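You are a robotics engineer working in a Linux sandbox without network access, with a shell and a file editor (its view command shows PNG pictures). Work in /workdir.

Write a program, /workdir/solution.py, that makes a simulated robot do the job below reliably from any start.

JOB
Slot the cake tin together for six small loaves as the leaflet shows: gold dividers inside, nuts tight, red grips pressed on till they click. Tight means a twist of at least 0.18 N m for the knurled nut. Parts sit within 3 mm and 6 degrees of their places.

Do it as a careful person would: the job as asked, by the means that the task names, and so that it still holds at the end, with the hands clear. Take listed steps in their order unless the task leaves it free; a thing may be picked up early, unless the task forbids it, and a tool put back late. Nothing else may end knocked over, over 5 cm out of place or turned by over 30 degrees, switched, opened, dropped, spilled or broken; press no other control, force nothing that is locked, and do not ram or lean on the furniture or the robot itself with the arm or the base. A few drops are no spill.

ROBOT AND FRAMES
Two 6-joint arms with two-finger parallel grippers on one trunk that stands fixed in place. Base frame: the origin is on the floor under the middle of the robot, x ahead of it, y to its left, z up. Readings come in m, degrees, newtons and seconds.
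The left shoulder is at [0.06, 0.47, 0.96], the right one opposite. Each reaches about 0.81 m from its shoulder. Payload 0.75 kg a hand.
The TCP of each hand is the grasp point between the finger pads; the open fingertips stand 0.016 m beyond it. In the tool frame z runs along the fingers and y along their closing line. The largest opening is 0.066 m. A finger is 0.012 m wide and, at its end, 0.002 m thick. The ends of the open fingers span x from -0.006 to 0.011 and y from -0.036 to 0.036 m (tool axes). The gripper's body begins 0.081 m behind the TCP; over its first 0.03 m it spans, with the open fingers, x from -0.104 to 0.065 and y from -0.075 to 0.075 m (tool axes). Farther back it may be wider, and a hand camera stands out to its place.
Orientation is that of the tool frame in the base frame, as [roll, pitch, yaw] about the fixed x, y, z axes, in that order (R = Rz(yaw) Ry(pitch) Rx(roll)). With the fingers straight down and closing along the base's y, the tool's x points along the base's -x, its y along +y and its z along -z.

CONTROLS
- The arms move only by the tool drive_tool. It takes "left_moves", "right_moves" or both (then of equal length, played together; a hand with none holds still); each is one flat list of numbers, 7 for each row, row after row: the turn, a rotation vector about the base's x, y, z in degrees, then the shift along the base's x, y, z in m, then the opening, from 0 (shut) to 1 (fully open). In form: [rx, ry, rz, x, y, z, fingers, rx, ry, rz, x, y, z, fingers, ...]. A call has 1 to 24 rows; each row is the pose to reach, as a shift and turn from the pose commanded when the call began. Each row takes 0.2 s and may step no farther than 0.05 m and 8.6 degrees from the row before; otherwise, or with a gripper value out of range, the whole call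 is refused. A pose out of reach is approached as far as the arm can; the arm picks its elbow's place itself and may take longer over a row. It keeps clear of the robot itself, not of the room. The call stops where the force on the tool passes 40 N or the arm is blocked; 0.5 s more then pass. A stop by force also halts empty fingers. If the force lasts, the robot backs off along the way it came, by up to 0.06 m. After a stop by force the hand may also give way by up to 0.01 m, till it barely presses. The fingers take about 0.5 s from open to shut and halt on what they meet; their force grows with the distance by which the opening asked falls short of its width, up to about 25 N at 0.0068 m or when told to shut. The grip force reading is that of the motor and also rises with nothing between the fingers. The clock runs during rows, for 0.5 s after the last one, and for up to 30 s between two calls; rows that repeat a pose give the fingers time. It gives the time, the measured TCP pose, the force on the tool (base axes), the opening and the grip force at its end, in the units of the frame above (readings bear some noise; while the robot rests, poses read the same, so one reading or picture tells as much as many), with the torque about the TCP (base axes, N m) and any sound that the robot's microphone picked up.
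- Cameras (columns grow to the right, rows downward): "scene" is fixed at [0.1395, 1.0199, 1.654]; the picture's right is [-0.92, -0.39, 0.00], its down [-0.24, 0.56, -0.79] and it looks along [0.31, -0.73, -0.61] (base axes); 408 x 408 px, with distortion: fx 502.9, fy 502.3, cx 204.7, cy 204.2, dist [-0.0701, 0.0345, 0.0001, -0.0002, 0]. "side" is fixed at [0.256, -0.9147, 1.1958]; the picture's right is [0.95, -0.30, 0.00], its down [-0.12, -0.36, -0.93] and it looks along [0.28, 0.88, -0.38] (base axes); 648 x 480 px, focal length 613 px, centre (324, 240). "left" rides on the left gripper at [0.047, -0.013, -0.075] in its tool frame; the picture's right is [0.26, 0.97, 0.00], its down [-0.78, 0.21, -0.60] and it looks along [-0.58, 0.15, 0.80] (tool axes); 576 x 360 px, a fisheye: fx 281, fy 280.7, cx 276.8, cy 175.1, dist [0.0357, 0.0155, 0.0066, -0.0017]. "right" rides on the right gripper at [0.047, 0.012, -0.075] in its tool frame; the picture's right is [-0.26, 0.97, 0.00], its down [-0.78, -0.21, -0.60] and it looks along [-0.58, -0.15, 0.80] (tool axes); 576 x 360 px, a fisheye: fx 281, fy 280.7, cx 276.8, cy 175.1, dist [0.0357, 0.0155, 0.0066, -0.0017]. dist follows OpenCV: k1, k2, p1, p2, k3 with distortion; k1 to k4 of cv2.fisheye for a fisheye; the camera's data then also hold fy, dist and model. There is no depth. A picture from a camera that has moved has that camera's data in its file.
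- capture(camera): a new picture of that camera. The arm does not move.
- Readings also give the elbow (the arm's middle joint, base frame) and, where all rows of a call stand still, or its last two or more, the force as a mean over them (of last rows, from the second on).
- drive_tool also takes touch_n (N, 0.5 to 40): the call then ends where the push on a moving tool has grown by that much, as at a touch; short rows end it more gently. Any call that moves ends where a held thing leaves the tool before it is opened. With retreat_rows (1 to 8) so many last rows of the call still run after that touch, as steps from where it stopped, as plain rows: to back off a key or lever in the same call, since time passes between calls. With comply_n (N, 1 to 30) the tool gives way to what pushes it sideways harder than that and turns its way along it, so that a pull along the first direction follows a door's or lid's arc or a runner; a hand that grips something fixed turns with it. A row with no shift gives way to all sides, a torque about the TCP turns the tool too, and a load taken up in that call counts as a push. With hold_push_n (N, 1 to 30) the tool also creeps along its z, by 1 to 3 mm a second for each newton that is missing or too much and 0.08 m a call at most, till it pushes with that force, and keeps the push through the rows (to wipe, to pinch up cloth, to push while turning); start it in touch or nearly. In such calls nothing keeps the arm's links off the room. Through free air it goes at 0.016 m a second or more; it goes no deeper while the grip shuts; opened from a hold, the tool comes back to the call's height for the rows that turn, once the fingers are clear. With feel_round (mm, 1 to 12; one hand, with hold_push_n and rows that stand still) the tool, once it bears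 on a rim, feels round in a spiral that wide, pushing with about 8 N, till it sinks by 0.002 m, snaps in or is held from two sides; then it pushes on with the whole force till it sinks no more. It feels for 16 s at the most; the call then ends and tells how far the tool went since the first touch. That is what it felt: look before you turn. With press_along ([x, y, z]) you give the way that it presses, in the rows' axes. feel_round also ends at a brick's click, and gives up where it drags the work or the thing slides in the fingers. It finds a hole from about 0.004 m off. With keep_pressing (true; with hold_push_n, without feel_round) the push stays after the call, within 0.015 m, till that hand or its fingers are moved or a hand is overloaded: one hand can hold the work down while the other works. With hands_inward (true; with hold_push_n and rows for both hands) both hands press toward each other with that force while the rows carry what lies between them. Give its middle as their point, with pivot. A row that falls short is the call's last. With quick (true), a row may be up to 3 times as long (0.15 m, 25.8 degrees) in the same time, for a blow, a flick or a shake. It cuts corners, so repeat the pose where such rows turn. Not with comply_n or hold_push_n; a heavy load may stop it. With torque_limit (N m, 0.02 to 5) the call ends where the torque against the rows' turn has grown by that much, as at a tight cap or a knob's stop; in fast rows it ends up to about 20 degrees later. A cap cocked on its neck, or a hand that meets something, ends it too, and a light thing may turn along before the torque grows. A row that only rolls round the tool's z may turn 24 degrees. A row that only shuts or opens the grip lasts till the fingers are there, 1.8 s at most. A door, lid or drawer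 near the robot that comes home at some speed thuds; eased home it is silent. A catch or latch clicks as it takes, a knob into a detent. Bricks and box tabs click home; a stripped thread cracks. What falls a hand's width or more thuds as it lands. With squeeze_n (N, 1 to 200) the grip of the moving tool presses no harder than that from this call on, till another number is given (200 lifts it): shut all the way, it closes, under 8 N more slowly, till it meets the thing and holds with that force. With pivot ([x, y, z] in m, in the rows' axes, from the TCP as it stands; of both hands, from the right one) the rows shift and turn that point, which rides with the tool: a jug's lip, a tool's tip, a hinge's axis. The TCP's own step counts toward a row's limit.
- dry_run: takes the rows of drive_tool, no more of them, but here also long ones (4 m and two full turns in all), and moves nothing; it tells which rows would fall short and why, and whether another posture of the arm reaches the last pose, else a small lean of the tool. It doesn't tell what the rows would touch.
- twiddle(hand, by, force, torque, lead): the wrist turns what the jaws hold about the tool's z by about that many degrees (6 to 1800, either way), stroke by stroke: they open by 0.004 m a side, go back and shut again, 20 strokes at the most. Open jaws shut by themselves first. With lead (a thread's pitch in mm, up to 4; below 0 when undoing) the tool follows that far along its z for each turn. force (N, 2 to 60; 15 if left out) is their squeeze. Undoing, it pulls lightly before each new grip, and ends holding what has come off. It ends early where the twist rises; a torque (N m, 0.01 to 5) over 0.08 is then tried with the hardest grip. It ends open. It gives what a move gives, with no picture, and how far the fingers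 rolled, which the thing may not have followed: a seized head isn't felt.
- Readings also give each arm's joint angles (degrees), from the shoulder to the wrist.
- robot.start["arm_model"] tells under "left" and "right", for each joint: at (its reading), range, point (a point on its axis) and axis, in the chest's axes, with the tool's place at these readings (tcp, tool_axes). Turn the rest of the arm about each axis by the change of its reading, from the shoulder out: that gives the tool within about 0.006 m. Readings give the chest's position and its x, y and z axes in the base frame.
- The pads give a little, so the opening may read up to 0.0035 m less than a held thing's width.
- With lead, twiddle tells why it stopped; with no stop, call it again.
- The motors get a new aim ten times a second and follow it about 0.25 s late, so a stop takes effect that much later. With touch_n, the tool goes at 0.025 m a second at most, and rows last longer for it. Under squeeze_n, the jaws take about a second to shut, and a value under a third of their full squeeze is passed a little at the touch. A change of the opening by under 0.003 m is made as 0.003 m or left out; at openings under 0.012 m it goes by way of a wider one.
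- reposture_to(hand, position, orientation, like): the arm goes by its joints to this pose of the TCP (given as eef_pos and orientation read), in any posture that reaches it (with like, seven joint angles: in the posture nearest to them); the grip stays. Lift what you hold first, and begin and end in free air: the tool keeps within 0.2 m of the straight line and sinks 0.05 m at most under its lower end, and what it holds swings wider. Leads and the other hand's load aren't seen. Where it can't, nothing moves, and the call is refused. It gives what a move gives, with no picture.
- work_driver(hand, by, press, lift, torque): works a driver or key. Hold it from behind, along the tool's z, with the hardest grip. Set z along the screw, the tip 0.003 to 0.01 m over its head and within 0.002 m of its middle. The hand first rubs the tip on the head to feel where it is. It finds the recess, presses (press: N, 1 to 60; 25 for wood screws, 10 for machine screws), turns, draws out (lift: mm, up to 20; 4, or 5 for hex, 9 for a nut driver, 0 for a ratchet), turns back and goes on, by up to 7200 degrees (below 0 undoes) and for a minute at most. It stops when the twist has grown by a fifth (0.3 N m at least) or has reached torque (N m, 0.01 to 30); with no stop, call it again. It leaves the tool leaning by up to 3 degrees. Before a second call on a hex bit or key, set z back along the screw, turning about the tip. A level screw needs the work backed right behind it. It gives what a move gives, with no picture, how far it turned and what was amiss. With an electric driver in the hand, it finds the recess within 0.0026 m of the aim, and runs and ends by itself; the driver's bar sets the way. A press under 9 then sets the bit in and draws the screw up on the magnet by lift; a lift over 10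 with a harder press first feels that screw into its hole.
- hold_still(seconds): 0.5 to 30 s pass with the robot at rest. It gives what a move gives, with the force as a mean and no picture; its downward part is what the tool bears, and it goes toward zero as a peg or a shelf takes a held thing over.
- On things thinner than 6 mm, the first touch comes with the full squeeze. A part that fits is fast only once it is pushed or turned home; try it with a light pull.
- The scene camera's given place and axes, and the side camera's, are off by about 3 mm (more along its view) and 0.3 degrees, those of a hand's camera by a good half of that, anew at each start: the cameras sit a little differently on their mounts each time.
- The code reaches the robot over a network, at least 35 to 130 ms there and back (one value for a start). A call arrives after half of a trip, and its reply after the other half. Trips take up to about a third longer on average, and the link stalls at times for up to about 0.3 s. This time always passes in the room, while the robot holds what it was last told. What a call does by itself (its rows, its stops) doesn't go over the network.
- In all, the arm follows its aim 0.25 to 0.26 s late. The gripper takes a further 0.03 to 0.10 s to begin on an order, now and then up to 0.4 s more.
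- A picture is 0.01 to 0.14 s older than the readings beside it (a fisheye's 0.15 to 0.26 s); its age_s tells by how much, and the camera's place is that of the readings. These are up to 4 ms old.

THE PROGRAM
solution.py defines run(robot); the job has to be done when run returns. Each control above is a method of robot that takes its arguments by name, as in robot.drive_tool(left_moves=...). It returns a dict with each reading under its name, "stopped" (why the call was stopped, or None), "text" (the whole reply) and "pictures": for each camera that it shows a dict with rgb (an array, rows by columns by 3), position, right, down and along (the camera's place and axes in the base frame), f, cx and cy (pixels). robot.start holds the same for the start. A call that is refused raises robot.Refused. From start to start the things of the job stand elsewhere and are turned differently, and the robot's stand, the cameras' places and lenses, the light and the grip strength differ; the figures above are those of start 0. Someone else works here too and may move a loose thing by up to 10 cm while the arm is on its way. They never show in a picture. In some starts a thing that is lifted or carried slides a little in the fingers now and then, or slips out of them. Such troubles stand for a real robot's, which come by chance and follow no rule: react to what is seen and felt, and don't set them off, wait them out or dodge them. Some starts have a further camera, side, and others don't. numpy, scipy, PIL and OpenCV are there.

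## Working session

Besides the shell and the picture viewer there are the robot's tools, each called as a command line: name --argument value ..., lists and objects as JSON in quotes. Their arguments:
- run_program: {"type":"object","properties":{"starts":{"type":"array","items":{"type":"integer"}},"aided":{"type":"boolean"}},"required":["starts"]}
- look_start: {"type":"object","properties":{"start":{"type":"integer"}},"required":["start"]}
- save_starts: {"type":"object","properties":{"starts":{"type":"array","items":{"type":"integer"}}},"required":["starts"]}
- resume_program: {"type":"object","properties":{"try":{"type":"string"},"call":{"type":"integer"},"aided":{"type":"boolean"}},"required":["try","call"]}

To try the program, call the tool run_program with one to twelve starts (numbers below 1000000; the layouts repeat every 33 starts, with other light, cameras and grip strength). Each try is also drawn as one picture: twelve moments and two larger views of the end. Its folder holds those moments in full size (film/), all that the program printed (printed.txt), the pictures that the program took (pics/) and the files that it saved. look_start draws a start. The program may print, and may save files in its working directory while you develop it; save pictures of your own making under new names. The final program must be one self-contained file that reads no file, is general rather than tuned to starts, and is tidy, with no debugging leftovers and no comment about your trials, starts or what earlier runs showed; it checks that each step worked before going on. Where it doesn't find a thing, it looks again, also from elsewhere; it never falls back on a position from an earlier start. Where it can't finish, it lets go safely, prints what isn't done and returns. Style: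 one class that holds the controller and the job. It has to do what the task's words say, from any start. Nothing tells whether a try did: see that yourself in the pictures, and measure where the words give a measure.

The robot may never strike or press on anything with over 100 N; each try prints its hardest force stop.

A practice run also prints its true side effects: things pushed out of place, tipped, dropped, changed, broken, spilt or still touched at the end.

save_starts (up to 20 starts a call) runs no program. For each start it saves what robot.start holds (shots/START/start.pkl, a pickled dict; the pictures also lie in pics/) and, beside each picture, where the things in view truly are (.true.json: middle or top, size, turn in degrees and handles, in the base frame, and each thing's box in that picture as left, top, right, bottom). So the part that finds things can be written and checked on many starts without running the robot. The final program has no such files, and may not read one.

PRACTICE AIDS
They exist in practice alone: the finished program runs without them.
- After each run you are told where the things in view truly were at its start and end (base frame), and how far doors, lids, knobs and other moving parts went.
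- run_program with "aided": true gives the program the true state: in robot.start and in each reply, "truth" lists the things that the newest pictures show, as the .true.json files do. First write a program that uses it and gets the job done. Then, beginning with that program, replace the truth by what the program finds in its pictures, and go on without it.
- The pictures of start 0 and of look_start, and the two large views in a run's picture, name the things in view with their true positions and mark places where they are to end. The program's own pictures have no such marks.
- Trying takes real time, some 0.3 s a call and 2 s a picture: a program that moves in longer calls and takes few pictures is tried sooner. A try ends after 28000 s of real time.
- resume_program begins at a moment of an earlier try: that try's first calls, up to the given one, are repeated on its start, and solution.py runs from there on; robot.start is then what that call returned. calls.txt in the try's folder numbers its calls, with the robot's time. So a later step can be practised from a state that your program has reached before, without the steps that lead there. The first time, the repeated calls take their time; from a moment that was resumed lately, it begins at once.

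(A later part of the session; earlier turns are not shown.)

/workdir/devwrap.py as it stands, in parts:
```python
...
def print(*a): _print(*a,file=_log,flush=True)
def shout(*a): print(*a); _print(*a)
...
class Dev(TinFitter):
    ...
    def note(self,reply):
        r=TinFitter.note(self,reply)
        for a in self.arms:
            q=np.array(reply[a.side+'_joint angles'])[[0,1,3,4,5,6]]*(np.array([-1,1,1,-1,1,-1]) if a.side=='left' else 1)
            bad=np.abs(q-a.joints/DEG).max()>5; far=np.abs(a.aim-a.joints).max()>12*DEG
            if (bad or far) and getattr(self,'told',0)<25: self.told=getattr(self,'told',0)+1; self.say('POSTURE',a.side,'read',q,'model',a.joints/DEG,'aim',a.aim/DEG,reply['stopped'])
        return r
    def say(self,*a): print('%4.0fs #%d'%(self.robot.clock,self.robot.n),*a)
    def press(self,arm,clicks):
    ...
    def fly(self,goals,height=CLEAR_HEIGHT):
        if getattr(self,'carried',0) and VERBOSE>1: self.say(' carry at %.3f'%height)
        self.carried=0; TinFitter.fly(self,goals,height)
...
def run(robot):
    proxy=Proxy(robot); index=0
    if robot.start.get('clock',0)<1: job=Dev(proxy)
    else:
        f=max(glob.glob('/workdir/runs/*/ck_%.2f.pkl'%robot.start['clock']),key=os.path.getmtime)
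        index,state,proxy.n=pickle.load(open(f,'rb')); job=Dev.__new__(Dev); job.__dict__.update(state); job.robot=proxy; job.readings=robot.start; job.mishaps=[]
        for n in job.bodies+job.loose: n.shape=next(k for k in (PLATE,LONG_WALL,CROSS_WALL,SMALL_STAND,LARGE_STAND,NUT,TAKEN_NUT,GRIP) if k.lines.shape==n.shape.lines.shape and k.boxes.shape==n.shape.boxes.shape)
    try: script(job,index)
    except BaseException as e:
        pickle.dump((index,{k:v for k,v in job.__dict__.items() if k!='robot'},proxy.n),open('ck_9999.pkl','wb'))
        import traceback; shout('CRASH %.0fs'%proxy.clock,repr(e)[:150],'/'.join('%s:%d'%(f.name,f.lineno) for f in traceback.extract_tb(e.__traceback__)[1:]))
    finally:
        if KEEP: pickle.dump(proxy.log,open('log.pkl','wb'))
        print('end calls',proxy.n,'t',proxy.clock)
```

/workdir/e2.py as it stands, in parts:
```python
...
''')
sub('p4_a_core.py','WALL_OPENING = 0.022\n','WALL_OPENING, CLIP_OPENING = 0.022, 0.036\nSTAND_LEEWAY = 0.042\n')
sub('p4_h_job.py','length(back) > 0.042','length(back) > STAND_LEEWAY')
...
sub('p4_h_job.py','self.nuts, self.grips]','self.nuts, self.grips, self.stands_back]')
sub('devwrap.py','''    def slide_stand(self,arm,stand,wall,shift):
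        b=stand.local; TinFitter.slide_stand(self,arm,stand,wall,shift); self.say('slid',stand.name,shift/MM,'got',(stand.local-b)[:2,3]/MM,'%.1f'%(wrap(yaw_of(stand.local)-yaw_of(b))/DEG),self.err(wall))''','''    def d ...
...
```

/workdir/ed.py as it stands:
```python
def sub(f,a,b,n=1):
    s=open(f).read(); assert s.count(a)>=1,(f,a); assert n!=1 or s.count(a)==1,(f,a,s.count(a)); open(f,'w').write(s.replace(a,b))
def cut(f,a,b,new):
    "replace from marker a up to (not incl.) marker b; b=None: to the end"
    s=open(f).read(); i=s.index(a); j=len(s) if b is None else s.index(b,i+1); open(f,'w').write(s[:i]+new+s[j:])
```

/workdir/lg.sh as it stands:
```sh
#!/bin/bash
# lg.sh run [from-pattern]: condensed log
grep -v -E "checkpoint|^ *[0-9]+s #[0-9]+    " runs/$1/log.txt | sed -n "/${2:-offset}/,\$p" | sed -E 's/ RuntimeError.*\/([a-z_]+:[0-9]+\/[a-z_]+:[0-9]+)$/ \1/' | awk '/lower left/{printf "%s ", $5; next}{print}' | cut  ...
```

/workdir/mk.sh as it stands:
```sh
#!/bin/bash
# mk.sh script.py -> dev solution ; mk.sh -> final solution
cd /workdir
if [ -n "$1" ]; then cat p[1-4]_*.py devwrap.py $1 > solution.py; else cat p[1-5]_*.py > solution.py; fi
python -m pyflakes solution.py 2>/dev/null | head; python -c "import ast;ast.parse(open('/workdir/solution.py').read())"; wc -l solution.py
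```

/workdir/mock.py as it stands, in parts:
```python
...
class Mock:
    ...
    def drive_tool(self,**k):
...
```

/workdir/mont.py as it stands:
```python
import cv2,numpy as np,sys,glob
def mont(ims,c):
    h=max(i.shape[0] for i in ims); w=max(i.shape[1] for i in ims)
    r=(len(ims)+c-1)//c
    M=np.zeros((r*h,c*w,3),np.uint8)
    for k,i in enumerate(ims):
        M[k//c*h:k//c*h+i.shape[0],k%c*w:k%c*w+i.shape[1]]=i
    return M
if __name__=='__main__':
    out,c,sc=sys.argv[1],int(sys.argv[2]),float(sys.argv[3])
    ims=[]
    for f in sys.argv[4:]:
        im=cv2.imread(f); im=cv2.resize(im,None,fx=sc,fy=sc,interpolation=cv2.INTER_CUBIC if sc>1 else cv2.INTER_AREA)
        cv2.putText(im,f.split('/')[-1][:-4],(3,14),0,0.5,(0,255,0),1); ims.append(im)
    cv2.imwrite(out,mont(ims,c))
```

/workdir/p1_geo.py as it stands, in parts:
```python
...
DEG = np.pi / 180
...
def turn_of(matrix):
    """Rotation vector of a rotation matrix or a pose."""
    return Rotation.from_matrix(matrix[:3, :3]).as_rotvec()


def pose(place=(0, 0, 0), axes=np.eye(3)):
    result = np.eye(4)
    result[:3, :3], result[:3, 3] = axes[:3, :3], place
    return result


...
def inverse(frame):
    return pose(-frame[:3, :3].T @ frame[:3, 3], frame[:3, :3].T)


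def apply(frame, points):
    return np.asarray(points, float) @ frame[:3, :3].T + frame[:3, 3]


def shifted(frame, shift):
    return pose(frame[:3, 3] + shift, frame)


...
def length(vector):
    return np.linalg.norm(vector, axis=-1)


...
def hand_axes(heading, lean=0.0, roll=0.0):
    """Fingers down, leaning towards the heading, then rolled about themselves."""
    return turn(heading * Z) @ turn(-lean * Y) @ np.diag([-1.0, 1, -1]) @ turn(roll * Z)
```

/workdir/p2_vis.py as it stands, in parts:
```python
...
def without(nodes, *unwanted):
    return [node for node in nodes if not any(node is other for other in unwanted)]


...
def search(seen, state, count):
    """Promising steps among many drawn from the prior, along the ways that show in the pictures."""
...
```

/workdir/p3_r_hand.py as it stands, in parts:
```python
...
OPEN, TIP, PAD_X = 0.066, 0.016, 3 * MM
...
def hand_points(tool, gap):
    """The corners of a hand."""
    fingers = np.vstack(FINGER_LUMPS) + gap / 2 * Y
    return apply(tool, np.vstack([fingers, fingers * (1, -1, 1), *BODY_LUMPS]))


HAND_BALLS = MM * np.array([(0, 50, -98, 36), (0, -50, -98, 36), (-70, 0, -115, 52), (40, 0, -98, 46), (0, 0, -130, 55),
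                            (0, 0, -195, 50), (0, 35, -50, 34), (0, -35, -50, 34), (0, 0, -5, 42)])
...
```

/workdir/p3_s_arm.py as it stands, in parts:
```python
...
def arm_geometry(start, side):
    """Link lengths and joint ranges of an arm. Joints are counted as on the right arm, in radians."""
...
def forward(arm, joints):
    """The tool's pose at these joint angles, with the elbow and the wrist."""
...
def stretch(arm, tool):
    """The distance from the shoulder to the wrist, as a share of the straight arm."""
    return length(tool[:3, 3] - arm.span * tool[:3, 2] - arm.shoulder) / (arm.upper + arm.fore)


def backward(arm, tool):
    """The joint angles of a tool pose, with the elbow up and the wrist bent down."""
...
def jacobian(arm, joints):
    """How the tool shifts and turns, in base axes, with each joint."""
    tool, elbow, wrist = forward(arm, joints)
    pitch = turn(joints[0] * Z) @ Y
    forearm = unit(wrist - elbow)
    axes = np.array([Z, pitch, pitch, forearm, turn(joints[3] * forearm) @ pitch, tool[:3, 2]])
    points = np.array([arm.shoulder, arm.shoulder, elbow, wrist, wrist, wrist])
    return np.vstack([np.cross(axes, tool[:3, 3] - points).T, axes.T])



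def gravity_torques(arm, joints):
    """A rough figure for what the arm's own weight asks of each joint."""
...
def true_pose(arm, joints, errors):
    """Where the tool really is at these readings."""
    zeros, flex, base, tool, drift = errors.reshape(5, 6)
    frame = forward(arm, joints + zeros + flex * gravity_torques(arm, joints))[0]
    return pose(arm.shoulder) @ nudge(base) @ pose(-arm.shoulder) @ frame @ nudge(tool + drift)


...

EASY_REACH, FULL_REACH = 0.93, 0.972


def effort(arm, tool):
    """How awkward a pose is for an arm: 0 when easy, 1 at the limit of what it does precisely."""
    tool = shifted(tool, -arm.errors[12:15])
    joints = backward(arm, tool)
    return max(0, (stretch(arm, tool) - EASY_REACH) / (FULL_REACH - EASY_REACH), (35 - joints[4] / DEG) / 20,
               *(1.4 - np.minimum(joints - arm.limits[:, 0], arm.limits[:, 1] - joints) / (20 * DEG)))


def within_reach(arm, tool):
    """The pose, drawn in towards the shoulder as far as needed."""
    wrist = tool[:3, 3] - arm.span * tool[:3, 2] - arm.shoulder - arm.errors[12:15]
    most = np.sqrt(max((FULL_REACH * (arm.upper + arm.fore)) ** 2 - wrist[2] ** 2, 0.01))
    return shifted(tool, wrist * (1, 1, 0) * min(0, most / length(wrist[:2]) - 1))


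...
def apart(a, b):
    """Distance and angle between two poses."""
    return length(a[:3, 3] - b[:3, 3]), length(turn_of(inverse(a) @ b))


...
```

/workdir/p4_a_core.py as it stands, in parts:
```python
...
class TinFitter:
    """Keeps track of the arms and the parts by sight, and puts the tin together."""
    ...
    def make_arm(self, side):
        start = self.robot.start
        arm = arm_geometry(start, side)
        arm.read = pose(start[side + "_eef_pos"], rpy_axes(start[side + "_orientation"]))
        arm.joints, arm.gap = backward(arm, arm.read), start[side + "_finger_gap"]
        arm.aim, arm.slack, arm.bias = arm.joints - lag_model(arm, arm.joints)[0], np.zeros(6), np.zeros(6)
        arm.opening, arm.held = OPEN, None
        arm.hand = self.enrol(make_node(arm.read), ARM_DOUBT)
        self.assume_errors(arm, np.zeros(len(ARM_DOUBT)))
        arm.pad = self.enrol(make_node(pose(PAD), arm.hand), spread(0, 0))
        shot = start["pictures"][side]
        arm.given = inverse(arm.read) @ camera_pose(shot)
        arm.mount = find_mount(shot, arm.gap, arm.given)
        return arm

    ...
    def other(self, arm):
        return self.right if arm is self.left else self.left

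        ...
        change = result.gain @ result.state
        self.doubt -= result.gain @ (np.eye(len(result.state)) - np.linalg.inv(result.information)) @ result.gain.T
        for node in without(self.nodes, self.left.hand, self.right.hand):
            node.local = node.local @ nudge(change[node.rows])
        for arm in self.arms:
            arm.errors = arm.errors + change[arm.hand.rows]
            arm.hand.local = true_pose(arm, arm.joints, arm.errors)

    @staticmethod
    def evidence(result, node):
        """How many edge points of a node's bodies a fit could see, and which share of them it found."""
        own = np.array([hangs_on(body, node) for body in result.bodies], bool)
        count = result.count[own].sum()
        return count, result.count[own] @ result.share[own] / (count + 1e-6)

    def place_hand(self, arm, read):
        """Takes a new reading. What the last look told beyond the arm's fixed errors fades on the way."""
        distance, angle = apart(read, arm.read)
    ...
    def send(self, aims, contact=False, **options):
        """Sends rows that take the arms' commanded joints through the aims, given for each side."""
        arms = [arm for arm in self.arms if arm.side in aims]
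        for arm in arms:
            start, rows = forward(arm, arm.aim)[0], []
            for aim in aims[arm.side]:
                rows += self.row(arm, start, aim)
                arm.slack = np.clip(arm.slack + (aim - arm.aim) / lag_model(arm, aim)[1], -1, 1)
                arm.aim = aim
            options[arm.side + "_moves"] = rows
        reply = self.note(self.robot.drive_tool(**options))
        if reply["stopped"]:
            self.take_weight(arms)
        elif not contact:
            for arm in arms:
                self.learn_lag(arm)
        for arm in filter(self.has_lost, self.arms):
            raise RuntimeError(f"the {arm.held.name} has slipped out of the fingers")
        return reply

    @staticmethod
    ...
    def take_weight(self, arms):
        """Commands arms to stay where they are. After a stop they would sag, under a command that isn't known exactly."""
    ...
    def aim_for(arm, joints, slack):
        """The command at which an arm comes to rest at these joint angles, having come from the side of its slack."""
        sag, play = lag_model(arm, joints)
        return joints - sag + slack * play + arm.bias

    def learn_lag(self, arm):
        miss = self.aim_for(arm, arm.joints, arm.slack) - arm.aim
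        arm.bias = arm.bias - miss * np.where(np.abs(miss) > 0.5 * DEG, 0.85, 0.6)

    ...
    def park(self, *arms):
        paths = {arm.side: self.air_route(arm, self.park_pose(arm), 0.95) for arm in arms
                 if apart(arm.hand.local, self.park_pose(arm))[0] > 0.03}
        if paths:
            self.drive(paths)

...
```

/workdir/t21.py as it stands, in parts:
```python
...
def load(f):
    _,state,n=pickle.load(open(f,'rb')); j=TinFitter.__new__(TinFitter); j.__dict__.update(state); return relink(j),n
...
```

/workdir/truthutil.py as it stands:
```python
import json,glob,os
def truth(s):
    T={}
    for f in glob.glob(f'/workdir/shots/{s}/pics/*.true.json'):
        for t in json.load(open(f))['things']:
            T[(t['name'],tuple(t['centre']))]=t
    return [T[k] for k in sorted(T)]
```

```bash
cd /workdir && cut -c1-420 runs/054_start47/log.txt
```

```text
{'stopped': None, 'text': 'every row is in reach', 'every row is in reach': '', 'pictures': {}}
{'stopped': None, 'text': "left hand would fall short: row 1 (row 1: the arm would meet the robot's body; short by 0.004 m and 0.0 degrees; no clear posture reaches the last pose from here; it does with the tool turned by [-9.0, 11.0, -6.0] degrees about the base axes)", 'left hand would fall short': "row 1 (row 1: the arm would meet the robot's body; short by 0.004 m and 0.0 degrees; no clear posture reaches the las
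{'stopped': None, 'text': "left hand would fall short: row 1 (row 1: the arm would meet the robot's body; short by 0.028 m and 2.0 degrees; no clear posture reaches the last pose from here; it does with the tool turned by [1.0, 15.0, 0.0] degrees about the base axes)", 'left hand would fall short': "row 1 (row 1: the arm would meet the robot's body; short by 0.028 m and 2.0 degrees; no clear posture reaches the last 
0.28 0.155 -90 0 eff 0.0 [-55.1  28.8 112.6   0.   38.6  34.9] wrist [280.  155.  959.7] elbow [ 172.8  308.6 1194.1] every row is in reach
0.28 0.155 -90 24 eff 0.8 [-46.7  24.8 127.2 -59.   19.   98.2] wrist [280.  236.2 942.5] elbow [ 183.4  338.9 1207.3] every row is in reach
0.28 0.155 -90 40 eff 0.2 [ -40.3   27.8  133.6 -107.    30.8  151.7] wrist [280.  283.4 913. ] elbow [ 207.1  345.2 1197.4] every row is in reach
0.28 0.155 -45 0 eff 0.0 [-55.1  28.8 112.6   0.   38.6 -10.1] wrist [280.  155.  959.7] elbow [ 172.8  308.6 1194.1] every row is in reach
0.28 0.155 -45 24 eff 1.5 [-57.7  23.2 130.8  64.1   5.7 -75.7] wrist [222.6 212.4 942.5] elbow [ 152.4  323.6 1212.1] every row is in reach
0.28 0.155 -45 40 eff 1.2 [ -60.1   25.9  139.8  158.    26.4 -171.7] wrist [189.2 245.8 913. ] elbow [ 152.3  309.9 1203.7] left hand would fall short: row 1 (row 1: the arm would meet the robot's body; short by 0.016 m and 2.0 degrees; no clear posture reaches the last pose from here; it does with the tool turned by [-8.0, 8.0, -10.0] degrees about the base axes)
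0.28 0.155 0 0 eff 0.0 [-55.1  28.8 112.6   0.   38.6 -55.1] wrist [280.  155.  959.7] elbow [ 172.8  308.6 1194.1] every row is in reach
0.28 0.155 0 24 eff 0.3 [ -66.2   27.1  121.9   48.5   29.8 -108.7] wrist [198.8 155.  942.5] elbow [ 136.6  296.2 1199.8] every row is in reach
0.28 0.155 0 40 eff 0.0 [ -73.8   30.9  125.    76.4   39.4 -141.8] wrist [151.6 155.  913. ] elbow [ 117.4  272.9 1186.7] left hand would fall short: row 1 (row 1: the arm would meet the robot's body; short by 0.007 m and 1.0 degrees; no clear posture reaches the last pose from here; it does with the tool turned by [-8.0, 11.0, -7.0] degrees about the base axes)
0.28 0.155 45 0 eff 0.0 [ -55.1   28.8  112.6    0.    38.6 -100.1] wrist [280.  155.  959.7] elbow [ 172.8  308.6 1194.1] every row is in reach
0.28 0.155 45 24 eff 0.0 [ -66.4   34.   106.9   28.7   52.  -131.9] wrist [222.6  97.6 942.5] elbow [ 146.9  270.9 1175.4] every row is in reach
0.28 0.155 45 40 eff 0.0 [ -72.3   40.6  101.3   39.    65.2 -142.8] wrist [189.2  64.2 913. ] elbow [ 133.   240.8 1149. ] left hand would fall short: row 1 (row 1: the arm would meet the robot's body; short by 0.016 m and 2.0 degrees; no clear posture reaches the last pose from here; it does with the tool turned by [-13.0, 2.0, -7.0] degrees about the base axes)
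0.28 0.155 90 0 eff 0.0 [ -55.1   28.8  112.6    0.    38.6 -145.1] wrist [280.  155.  959.7] elbow [ 172.8  308.6 1194.1] every row is in reach
0.28 0.155 90 24 eff 0.5 [ -61.    39.9   94.3   12.3   67.5 -157.9] wrist [280.   73.8 942.5] elbow [ 175.7  261.6 1151.8] every row is in reach
0.28 0.155 90 40 eff 0.7 [ -63.6   49.7   81.    16.6   86.4 -160.3] wrist [280.   26.6 913. ] elbow [ 178.9  230.4 1108.6] every row is in reach
0.2 0.3 0 0 eff 0.8 [-50.5  11.5 148.6   0.   19.8 -50.5] wrist [200.  300.  959.7] elbow [ 135.3  378.5 1242. ] left hand would fall short: row 1 (row 1: the arm would meet the robot's body; short by 0.02 m and 0.0 degrees; no clear posture reaches the last pose from here; it does with the tool turned by [-11.0, 11.0, 0.0] degrees about the base axes)
0.2 0.3 0 30 eff 1.0 [ -76.7   16.3  157.4   92.1   29.1 -167.2] wrist [100.1 300.  933. ] elbow [  92.5  332.3 1231.1] left hand would fall short: row 1 (row 1: the arm would meet the robot's body; short by 0.06 m and 5.0 degrees; no clear posture reaches the last pose from here)
0.2 0.4 0 0 eff 1.1 [-26.5   5.9 161.3   0.   12.8 -26.5] wrist [200.  400.  959.7] elbow [ 140.5  429.7 1252.3] left hand would fall short: row 1 (row 1: the arm would meet the robot's body; short by 0.036 m and 0.0 degrees; no clear posture reaches the last pose from here; it does with the tool turned by [0.0, 15.0, 0.0] degrees about the base axes)
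0.2 0.4 0 30 eff 1.3 [-60.2  19.2 175.2 136.4  39.  160. ] wrist [100.1 400.  933. ] elbow [ 137.1  335.4 1223.6] left hand would fall short: row 1 (row 1: the arm would meet the robot's body; short by 0.097 m and 9.0 degrees; no clear posture reaches the last pose from here)
0.2 0.5 0 0 eff 1.2 [ 12.1   4.8 163.9   0.   11.3  12.1] wrist [200.  500.  959.7] elbow [ 142.6  487.6 1253.9] left hand would fall short: row 1 (row 1: the arm would meet the robot's body; short by 0.063 m and 0.0 degrees; no clear posture reaches the last pose from here; it does with the tool turned by [-21.0, 21.0, 0.0] degrees about the base axes)
0.2 0.5 0 30 eff 1.5 [  36.9   28.3  180.5 -158.6   55.5 -159.4] wrist [100.1 500.  933. ] elbow [ 215.7  586.9 1195.9] left hand would fall short: row 1 (row 1: the arm would meet the robot's body; short by 0.104 m and 10.0 degrees; no clear posture reaches the last pose from here)
0.24 0.3 0 0 eff 0.6 [-43.4  14.1 143.    0.   22.8 -43.4] wrist [240.  300.  959.7] elbow [ 155.4  379.9 1236.3] every row is in reach
0.24 0.3 0 30 eff 0.8 [ -64.8   16.9  154.7  100.6   27.4 -163.3] wrist [140.1 300.  933. ] elbow [ 121.5  339.6 1229.8] left hand would fall short: row 1 (row 1: the arm would meet the robot's body; short by 0.046 m and 4.0 degrees; no clear posture reaches the last pose from here; it does with the tool turned by [0.0, 30.0, 0.0] degrees about the base axes)
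0.24 0.4 0 0 eff 0.9 [-21.2   9.  154.1   0.   16.9 -21.2] wrist [240.  400.  959.7] elbow [ 158.9  431.5 1246.8] every row is in reach
0.24 0.4 0 30 eff 1.3 [-41.1  16.4 170.4 145.4  35.4 172.2] wrist [140.1 400.  933. ] elbow [ 167.   376.5 1230.8] left hand would fall short: row 1 (row 1: the arm can't take that pose from this posture; short by 0.058 m and 6.0 degrees; no clear posture reaches the last pose from here; it does with the tool turned by [0.0, 30.0, 0.0] degrees about the base axes)
0.24 0.5 0 0 eff 1.0 [  9.5   8.1 156.2   0.   15.7   9.5] wrist [240.  500.  959.7] elbow [ 159.9  486.6 1248.5] every row is in reach
0.24 0.5 0 30 eff 1.3 [  20.6   18.5  174.2 -164.8   42.1 -173.4] wrist [140.1 500.  933. ] elbow [ 201.9  523.2 1225.6] left hand would fall short: row 1 (row 1: the arm would meet the robot's body; short by 0.078 m and 8.0 degrees; no clear posture reaches the last pose from here; it does with the tool turned by [0.0, 30.0, 0.0] degrees about the base axes)
0.28 0.3 0 0 eff 0.4 [-37.7  17.2 136.6   0.   26.2 -37.7] wrist [280.  300.  959.7] elbow [ 175.2  380.9 1228.9] every row is in reach
0.28 0.3 0 30 eff 0.5 [ -54.8   17.9  150.7  105.4   25.1 -157.7] wrist [180.1 300.  933. ] elbow [ 146.   348.3 1227.1] every row is in reach
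0.28 0.4 0 0 eff 0.7 [-17.6  12.5 146.5   0.   21.  -17.6] wrist [280.  400.  959.7] elbow [ 177.6  432.6 1239.8] every row is in reach
0.28 0.4 0 30 eff 1.6 [ -30.2   15.5  164.2  149.6   29.8 -179.8] wrist [180.1 400.  933. ] elbow [ 179.2  400.6 1233. ] left hand would fall short: row 1 (row 1: the arm can't take that pose from this posture; short by 0.057 m and 6.0 degrees; another posture of the arm reaches the last pose)
0.28 0.5 0 0 eff 0.7 [  7.8  11.7 148.3   0.   20.    7.8] wrist [280.  500.  959.7] elbow [ 178.2  486.1 1241.6] every row is in reach
0.28 0.5 0 30 eff 1.6 [  14.1   15.7  167.1 -167.    32.7 -178.7] wrist [180.1 500.  933. ] elbow [ 194.5  503.6 1232.6] left hand would fall short: row 1 (row 1: the arm can't take that pose from this posture; short by 0.057 m and 6.0 degrees; another posture of the arm reaches the last pose)
END
end calls 40 t 7.2
```

```bash
cd /workdir && cat > s8.py <<'EOF'
VERBOSE=0; KEEP=False; MOST=0
def script(j,index):
    j.take_weight(j.arms); rng=np.random.default_rng(1); out=[]
    def dry(arm,tool):
        start=forward(arm,arm.aim)[0]
        row=[float(v) for v in (*turn_of(tool@inverse(start))/DEG,*(tool-start)[:3,3],1)]
        return j.robot.dry_run(**{arm.side+'_moves':row})['text']
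    for arm,count,s in ((j.left,700,1),(j.right,250,-1)):
        j.park(j.other(arm)); j.fly([(arm,pose((0.42,0.25*s,0.98),hand_axes(0)))],1.0); n=0
        while n<count:
            tool=pose((rng.uniform(0.17,0.38),s*rng.uniform(-0.15,0.7),rng.choice([0.76,0.76,0.82,0.9,0.97])),hand_axes(rng.uniform(-120,120)*DEG,rng.choice([0,0,10,20,30,40,48,-15,-30])*DEG))
            if effort(arm,tool)>1 or forward(arm,backward(arm,tool))[2][0]>0.3 and tool[0,3]>0.27: continue
            n+=1; out.append((arm.side,tool,dry(arm,tool)))
    pickle.dump(out,open('dry.pkl','wb'))
    shout('END')
EOF
./mk.sh s8.py; sed -n 1,83p p3_r_hand.py
```

```text
2887 solution.py

# ---------------------------------------------------------------- the hand

OPEN, TIP, PAD_X = 0.066, 0.016, 3 * MM
# One finger, in tool axes with y counted outwards from its pad: three edges that show, and three convex lumps.
FINGER_EDGES = MM * np.array([[(8, 0.3, 16), (-2.3, 0.3, 16)], [(-2.3, 0.3, 16), (-26.9, 7.2, -52)],
                              [(8.1, 0.7, 16), (18.8, 22.1, -35)]])
FINGER_LUMPS = [MM * np.array([(x, y, z) for x, z, *across in lump for y in across]) for lump in (
    [(8, 16, 0, 1), (-2.3, 16, 0, 1), (-27, -52, 7, 22), (19, -35, 5, 22), (-27, -62, 7, 25)],
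    [(19, -36, 5, 25), (25, -43, 6, 25), (27, -50, 6, 25), (25, -58, 7, 25), (-25, -62, 7, 25)],
    [(19, -56, 7, 26), (19, -90, 9, 26), (-20, -56, 7, 26), (-20, -90, 9, 26)])]


BODY_LUMPS = [box_corners(*box) * MM for box in (((-104, -75, -125), (65, 75, -81)), ((30, -35, -110), (68, 35, -68)),
                                                 ((-50, -50, -230), (50, 50, -110)))]
FINGER_FACES, BODY_FACES = ([np.unique(ConvexHull(lump).equations.round(6), axis=0) for lump in lumps]
                            for lumps in (FINGER_LUMPS, BODY_LUMPS))


def hand_points(tool, gap):
    """The corners of a hand."""
    fingers = np.vstack(FINGER_LUMPS) + gap / 2 * Y
    return apply(tool, np.vstack([fingers, fingers * (1, -1, 1), *BODY_LUMPS]))


HAND_BALLS = MM * np.array([(0, 50, -98, 36), (0, -50, -98, 36), (-70, 0, -115, 52), (40, 0, -98, 46), (0, 0, -130, 55),
                            (0, 0, -195, 50), (0, 35, -50, 34), (0, -35, -50, 34), (0, 0, -5, 42)])


def hands_gap(a, b):
    """The room between two hands, for tool poses or arrays of them."""
    a, b = (np.einsum("...ij,kj->...ki", tool[..., :3, :3], HAND_BALLS[:, :3]) + tool[..., None, :3, 3]
            for tool in (np.asarray(a), np.asarray(b)))
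    return np.min(length(a[..., None, :] - b[..., None, :, :]) - np.add.outer(*[HAND_BALLS[:, 3]] * 2), (-2, -1))


def room(tool, gap, points, floor):
    """The least distance of a hand's fingers, and of its body, from these points and from the floor."""
    local = apply(inverse(tool), points)
    local = local[length(local + 0.08 * Z) < 0.2]
    folded = np.c_[local[:, 0], np.abs(local[:, 1]) - gap / 2, local[:, 2]]
    heights = hand_points(tool, gap)[:, 2] - floor
    count = 8 * len(BODY_LUMPS)
    return [min(low.min(), *((spots @ faces[:, :3].T + faces[:, 3]).max(1).min(initial=1) for faces in lumps))
            for spots, lumps, low in ((folded, FINGER_FACES, heights[:-count] + 0.01), (local, BODY_FACES, heights[-count:]))]


def pinch(point, axes, depth):
    """The tool pose with these axes whose pads are centred on a point and reach so far below it."""
    corners = np.array([(8 * MM, 0, TIP), (-2.3 * MM, 0, TIP)]) @ axes.T
    back = (-depth - (corners[:, 2].min() - corners[:, 2].mean())) / axes[2, 2]
    return pose(point + axes[:, 2] * back - corners.mean(0), axes)


def finger_shape(gap):
    return make_shape([line(*(edge + gap / 2 * Y) * (1, side, 1), np.zeros(3), spacing=2 * MM)
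                       for edge in FINGER_EDGES for side in (-1, 1)])


def finger_mask(shot, mount, gap):
    """The pixels of a hand camera that show the hand's own fingers or lie outside the lens."""
    rows, columns = shot["rgb"].shape[:2]
    grid = np.stack(np.meshgrid(np.arange(1, columns, 3), np.arange(1, rows, 3)), -1)
    sight = rays(shot, grid)
    covered = sight[:, 2] < np.cos(1.08)
    sight = sight @ mount[:3, :3].T
    for lump in FINGER_LUMPS:
        for side in (-1, 1):
            faces = ConvexHull((lump + gap / 2 * Y) * (1, side, 1) - mount[:3, 3]).equations
            closing = sight @ faces[:, :3].T
            times = -faces[:, 3] / np.where(np.abs(closing) < 1e-9, 1e-9, closing)
            enter = np.where(closing < 0, times, 0).max(1)
            covered |= enter < np.where(closing >= 0, times, 1).min(1)
    mask = cv2.resize(covered.reshape(grid.shape[:2]).astype(np.uint8), (columns, rows), interpolation=cv2.INTER_NEAREST)
    return cv2.dilate(mask, cv2.getStructuringElement(cv2.MORPH_ELLIPSE, (11, 11)))


def find_mount(shot, gap, given):
    """The camera's true place on the hand, from a picture of its own open fingers."""
    node = make_node(given)
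    fingers = make_node(np.eye(4), shape=finger_shape(gap))
    result = fit([make_view(shot, node)], [fingers], [node], spread((1.6, 1.6, 3), 0.15), draws=1000)
    return node.local if result.total > 0.3 else given
```

run_program --starts '[47]'

```text
start 47: the program ran to its end; ended at 114 s after 956 calls; force stops 0; side effects: none; picture: runs/055_start47/film.png
truly, at the start (base frame, m): tin floor plate middle [0.455, -0.038, 0.782], turned -86.0 degrees; side wall middle [0.465, 0.28, 0.783], turned -90.0 degrees; side wall middle [0.575, 0.28, 0.783], turned -90.0 degrees; middle divider middle [0.52, 0.28, 0.783], turned -90.0 degrees; end wall middle [0.447, -0.232, 0.783], turned 1.0 degrees; end wall middle [0.449, -0.352, 0.783], turned 1.0 degrees; cross divider middle [0.448, -0.292, 0.783], turned 1.0 degrees; cross divider middle [0.451, -0.412, 0.783], turned 1.0 degrees; knurled nut middle [0.412, 0.393, 0.755], turned 3.0 degrees; knurled nut middle [0.467, 0.465, 0.747], turned 143.0 degrees; knurled nut middle [0.301, 0.215, 0.755], turned 176.0 degrees; knurled nut middle [0.28, 0.155, 0.754], turned 50.0 degrees; tin grip middle [0.347, 0.492, 0.748], turned 87.0 degrees; tin grip middle [0.393, 0.225, 0.759], turned -90.0 degrees; small wall stand middle [0.445, 0.28, 0.754], turned -90.0 degrees; large wall stand middle [0.449, -0.322, 0.754], turned -89.0 degrees
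truly, at the end (base frame, m): tin floor plate middle [0.455, -0.038, 0.782], turned -86.0 degrees; side wall middle [0.465, 0.28, 0.783], turned -90.0 degrees; side wall middle [0.575, 0.28, 0.783], turned -90.0 degrees; middle divider middle [0.52, 0.28, 0.783], turned -90.0 degrees; end wall middle [0.447, -0.232, 0.783], turned 1.0 degrees; end wall middle [0.449, -0.352, 0.783], turned 1.0 degrees; cross divider middle [0.448, -0.292, 0.783], turned 1.0 degrees; cross divider middle [0.451, -0.412, 0.783], turned 1.0 degrees; knurled nut middle [0.412, 0.393, 0.755], turned 3.0 degrees; knurled nut middle [0.467, 0.465, 0.747], turned 143.0 degrees; knurled nut middle [0.301, 0.215, 0.755], turned 176.0 degrees; knurled nut middle [0.28, 0.155, 0.754], turned 50.0 degrees; tin grip middle [0.347, 0.492, 0.748], turned 87.0 degrees; tin grip middle [0.393, 0.225, 0.759], turned -90.0 degrees; large wall stand middle [0.449, -0.322, 0.754], turned -89.0 degrees; small wall stand middle [0.445, 0.28, 0.754], turned -90.0 degrees
END
```

```bash
cd /workdir && cat > t22.py <<'EOF'
from rv import *
import re,collections
np.set_printoptions(precision=0,suppress=True,linewidth=200)
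D=pickle.load(open('runs/055_start47/dry.pkl','rb'))
st=pickle.load(open('shots/14/start.pkl','rb')); arms={s:arm_geometry(st,s) for s in('left','right')}
def kind(t):
    if 'every row' in t: return 'ok'
    return re.search(r'row 1: ([^;]*);',t).group(1)+('/none' if 'no clear posture' in t else '/other' if 'another posture' in t else '/?')
print(collections.Counter((s,kind(t)) for s,_,t in D))
E=[(s,T,kind(t)!='ok') for s,T,t in D if kind(t)=='ok' or kind(t).startswith('the arm would meet') and kind(t).endswith('none')]
P=np.array([np.vstack([hand_points(T,OPEN)[-24:],forward(arms[s],backward(arms[s],T))[2]]) for s,T,b in E]); B=np.array([b for *_,b in E])
print(B.sum(),len(B))
from scipy.optimize import differential_evolution
def best(f,bounds,name):
    r=differential_evolution(lambda p:np.logaddexp(0,np.where(B,1,-1)*f(p)/0.004).sum(),bounds,seed=1,maxiter=60,popsize=10)
    v=f(r.x); print(name,r.x*1000,'loss %.0f'%r.fun,'missed',np.sort(v[B])[::-1][:12]*1000,'false',np.sort(v[~B])[:12]*1000); return v
T=np.array([e[1] for e in E])
def balls(p,bs): 
    C=np.einsum('nij,kj->nki',T[:,:3,:3],bs[:,:3])+T[:,None,:3,3]
    d=np.stack([C[...,0]-p[0],C[...,2]-p[1]],-1)
    return (length(np.maximum(d,0))+np.minimum(d.max(-1),0)-bs[:,3]).min(1)
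v=best(lambda p:balls(p,HAND_BALLS),[(0,0.3),(0.7,1.2)],'balls')
best(lambda p:np.maximum(P[:,:,0]-p[0],P[:,:,2]-p[1]).min(1),[(0,0.3),(0.7,1.2)],'corners')
for i in np.argsort(-v*np.where(B,1,-1))[:25]:
    print(E[i][0][0],B[i],'%.0f'%(v[i]*1000),T[i,:3,3]*1000,'wrist',P[i,-1]*1000,'x',T[i,:3,0]*100)
EOF
python t22.py
```

```text
Counter({('left', 'ok'): 525, ('right', 'ok'): 182, ('left', "the arm would meet the robot's body/none"): 168, ('right', "the arm would meet the robot's body/none"): 60, ('left', "the arm would meet the robot's body/other"): 7, ('right', "the arm would meet the robot's body/other"): 5, ('right', 'joint 6 at its end (1 is at the shoulder)/none'): 2, ('right', "the arm can't take that pose from this posture/other"): 1})
228 935
balls [159. 858.] loss 214 missed [76. 18. 16. 15. 14. 13. 13. 12.  9.  8.  8.  8.] false [-46. -35. -35. -33. -33. -32. -26. -25. -22. -19. -19. -16.]
corners [149. 893.] loss 427 missed [85. 75. 75. 75. 75. 75. 47. 37. 32. 32. 29. 23.] false [-58. -47. -36. -33. -33. -32. -32. -27. -27. -21. -19. -19.]
r True 76 [ 186. -454.  970.] wrist [  65. -496. 1123.] x [-72. -25. -64.]
l False -46 [229. 697. 760.] wrist [145. 751. 933.] x [-73.  47. -50.]
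l False -35 [228. 318. 820.] wrist [100. 318. 973.] x [-77.   0. -64.]
l False -35 [249. 208. 820.] wrist [123. 231. 973.] x [-75.  14. -64.]
r False -33 [ 201. -672.  760.] wrist [ 217. -721.  953.] x [-30.  92.  26.]
l False -33 [184. 670. 820.] wrist [222. 547. 973.] x [ 23. -73. -64.]
l False -32 [226. 678. 760.] wrist [201. 723. 953.] x [ 47. -84.  26.]
r False -26 [ 272. -661.  760.] wrist [ 144. -679.  913.] x [-76. -11. -64.]
l False -25 [176. 693. 820.] wrist [ 184.  626. 1008.] x [ 12. -93. -34.]
l False -22 [204. 674. 820.] wrist [208. 774. 993.] x [  3.  87. -50.]
l False -19 [192. 673. 820.] wrist [ 124.  680. 1008.] x [-93.  10. -34.]
l False -19 [231. -17. 820.] wrist [151.  42. 993.] x [-70.  51. -50.]
l True 18 [195. 500. 900.] wrist [ 240.  589. 1073.] x [-38. -78.  50.]
l True 16 [193. 475. 900.] wrist [ 217.  539. 1088.] x [ 33.  88. -34.]
l False -16 [282. 221. 760.] wrist [154. 221. 913.] x [-77.   0. -64.]
r True 15 [ 194. -412.  900.] wrist [ 136. -331. 1073.] x [-50.  71. -50.]
r False -14 [ 200. -649.  760.] wrist [ 235. -687.  953.] x [-66.  70.  26.]
l True 14 [189. 422. 900.] wrist [ 189.  422. 1100.] x [31. 95.  0.]
l False -13 [277. 682. 760.] wrist [159. 734. 913.] x [-70.  31. -64.]
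l False -13 [274. 294. 760.] wrist [175. 277. 933.] x [-85. -15. -50.]
l True 13 [235. 480. 760.] wrist [274. 572. 933.] x [-34. -80.  50.]
r True 13 [ 187. -545.  900.] wrist [ 187. -545. 1100.] x [38. 93.  0.]
l True 12 [185. 492. 900.] wrist [ 185.  492. 1100.] x [-14.  99.   0.]
l False -11 [234. 683. 760.] wrist [234. 683. 960.] x [  6. 100.   0.]
r False -10 [ 243. -671.  760.] wrist [ 223. -769.  933.] x [-17. -85. -50.]
```

View /workdir/start0/pics/000_side.png

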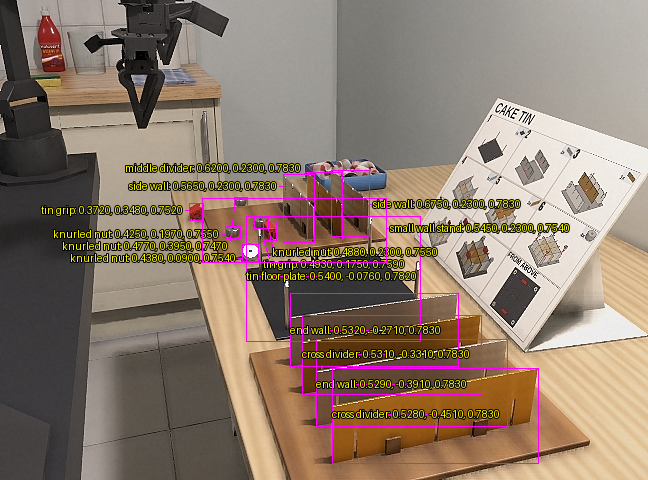

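```bash
cd /workdir && python - <<'EOF'
from ed import *
f='p3_s_arm.py'
cut(f,'def effort(arm, tool)','def within_reach','''def trunk_gap(tool):
    """The room between a hand and the front edge of the bench that carries the arms."""
    return (length(np.maximum(apply(tool, HAND_BALLS[:, :3])[:, ::2] - BENCH_EDGE, 0)) - HAND_BALLS[:, 3]).min()


def effort(arm, tool):
    """How awkward a pose is for an arm: 0 when easy, 1 at the limit of what it does precisely."""
    shunned = [2 - np.sum(np.divide(apart(tool, other), (0.06, 20 * DEG))) for other in arm.unreached]
    tool = shifted(tool, -arm.errors[12:15])
    joints = backward(arm, tool)
    return max(0, (stretch(arm, tool) - EASY_REACH) / (FULL_REACH - EASY_REACH), (35 - joints[4] / DEG) / 20,
               *(1.4 - np.minimum(joints - arm.limits[:, 0], arm.limits[:, 1] - joints) / (20 * DEG)),
               1.2 - trunk_gap(tool) / 0.025, *shunned)


''')
sub(f,'EASY_REACH, FULL_REACH = 0.93, 0.972\n','EASY_REACH, FULL_REACH = 0.93, 0.972\nBENCH_EDGE = np.array([0.16, 0.86])\n')
sub(f,'''    return np.vstack([np.cross(axes, tool[:3, 3] - points).T, axes.T])



def''','''    return np.vstack([np.cross(axes, tool[:3, 3] - points).T, axes.T])


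def''')
f='p4_a_core.py'
sub(f,'arm.opening, arm.held = OPEN, None\n','arm.opening, arm.held, arm.unreached = OPEN, None, []\n')
sub(f,'''        reply = self.note(self.robot.drive_tool(**options))
        if reply["stopped"]:
            self.take_weight(arms)
        elif not contact:
            for arm in arms:
                self.learn_lag(arm)
''','''        try:
            reply = self.note(self.robot.drive_tool(**options))
        except self.robot.Refused:
            self.take_weight(arms)
            raise
        if reply["stopped"]:
            self.take_weight(arms)
        elif not contact:
            self.check_arrival(arms)
''')
sub(f,'''    @staticmethod
    def has_lost(arm):''','''    def check_arrival(self, arms):
        """Learns from where a free move has ended. A pose that an arm has fallen far short of is shunned from then on."""
        short = [arm for arm in arms if np.abs(self.aim_for(arm, arm.joints, arm.slack) - arm.aim).max() > 7 * DEG]
        for arm in without(arms, *short):
            self.learn_lag(arm)
        for arm in short:
            arm.unreached.append(true_pose(arm, arm.aim, arm.errors))
        if short:
            self.take_weight(short)
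            raise RuntimeError("a hand doesn't get to where it is sent")

    @staticmethod
    def has_lost(arm):''')
sub(f,'''        arm.bias = arm.bias - miss * np.where(np.abs(miss) > 0.5 * DEG, 0.85, 0.6)''','''        arm.bias = np.clip(arm.bias - miss * np.where(np.abs(miss) > 0.5 * DEG, 0.85, 0.6), -3.5 * DEG, 3.5 * DEG)''')
sub('devwrap.py','job.readings=robot.start; job.mishaps=[]\n','job.readings=robot.start; job.mishaps=[]\n        for a in job.arms: a.unreached=getattr(a,"unreached",[])\n')
sub('devwrap.py','''    def say(self,*a)''','''    def check_arrival(self,arms):
        for a in arms:
            m=(self.aim_for(a,a.joints,a.slack)-a.aim)/DEG
            if np.abs(m).max()>3 or np.abs(a.bias).max()>3*DEG: self.say('  lag',a.side,m,'bias',a.bias/DEG)
        TinFitter.check_arrival(self,arms)
    def say(self,*a)''')
EOF
cat rv.py | head -40; python - <<'EOF'
from rv import *
np.set_printoptions(precision=1,suppress=True,linewidth=200)
B=[]
for f in glob.glob('runs/051_*/ck_*.pkl'):
    if '47' in f.split('/')[1]: continue
    _,s,n=pickle.load(open(f,'rb')); B+=[a.bias/DEG for a in s['arms']]
B=np.array(B); print(np.abs(B).max(0),B.std(0))
EOF
./lg.sh 051_start37 "checkpoint 5" 230 | head -60
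```

```text
import pickle,sys,glob,json,os
exec(''.join(open(f).read() for f in sorted(glob.glob('/workdir/p[1-4]_*.py'))))
from mont import mont
from truthutil import truth
_d=open('/workdir/dev.py').read(); exec(_d[_d.index('def draw'):])
np.set_printoptions(precision=4,suppress=True,linewidth=200)
def job_of(run,k=-1):
    fs=sorted(glob.glob(f'/workdir/runs/{run}/ck_*.pkl'),key=lambda f:float(f.split('ck_')[1][:-4]))
    index,state,n=pickle.load(open(fs[k],'rb')); j=TinFitter.__new__(TinFitter); j.__dict__.update(state); return j
def shot_of(run,name):
    s=json.load(open(f'/workdir/runs/{run}/pics/{name}.json')); s['rgb']=cv2.imread(f'/workdir/runs/{run}/pics/{name}.png')[...,::-1].copy(); return s
def view_of(j,run,name):
    s=shot_of(run,name); j.robot=Record(capture=lambda camera:dict(pictures={camera:s})); return j.hand_view(j.left if 'left' in name else j.right)
def last_pics(run,n=2): return sorted((os.path.basename(f)[:-4] for f in glob.glob(f'/workdir/runs/{run}/pics/*.png')),key=lambda s:int(s.split('_')[0]))[-n:]
def pic_of_call(run,n):
    "name of the picture taken by call n (captures are matched in order)"
    caps=[int(l.split()[0]) for l in open(f'/workdir/runs/{run}/calls.txt') if 'capture' in l]
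    names=[p for p in last_pics(run,100000) if not p.startswith('000')]
    return names[len(names)-len(caps)+max(i for i,c in enumerate(caps) if c<=n)]
def job_at(run,clock):
    fs=sorted(glob.glob(f'/workdir/runs/{run}/ck_*.pkl'),key=lambda f:float(f.split('ck_')[1][:-4]))
    return job_of(run,max(i for i,f in enumerate(fs) if float(f.split('ck_')[1][:-4])<=clock+1))
def relink(j):
    for n in j.bodies+j.loose: n.shape=next(k for k in (PLATE,LONG_WALL,CROSS_WALL,SMALL_STAND,LARGE_STAND,NUT,TAKEN_NUT,GRIP) if k.lines.shape==n.shape.lines.shape and k.boxes.shape==n.shape.boxes.shape)
    return j
def ck_of(run,index,k=0):
    L=[l.split() for l in open(f'/workdir/runs/{run}/log.txt') if l.startswith('== checkpoint %d '%index)]
    if not L: return None,None
    return relink(job_at(run,float(L[k][-1][2:]))),int(L[k][4])
def pics_before(run,call,n=2):
    caps=[int(l.split()[0]) for l in open(f'/workdir/runs/{run}/calls.txt') if 'capture' in l]
    return [pic_of_call(run,c) for c in caps if c<call][-n:]
[ 4.1  5.9 14.1 10.  13.  10.5] [0.7 0.7 2.  1.  1.6 1. ]
```

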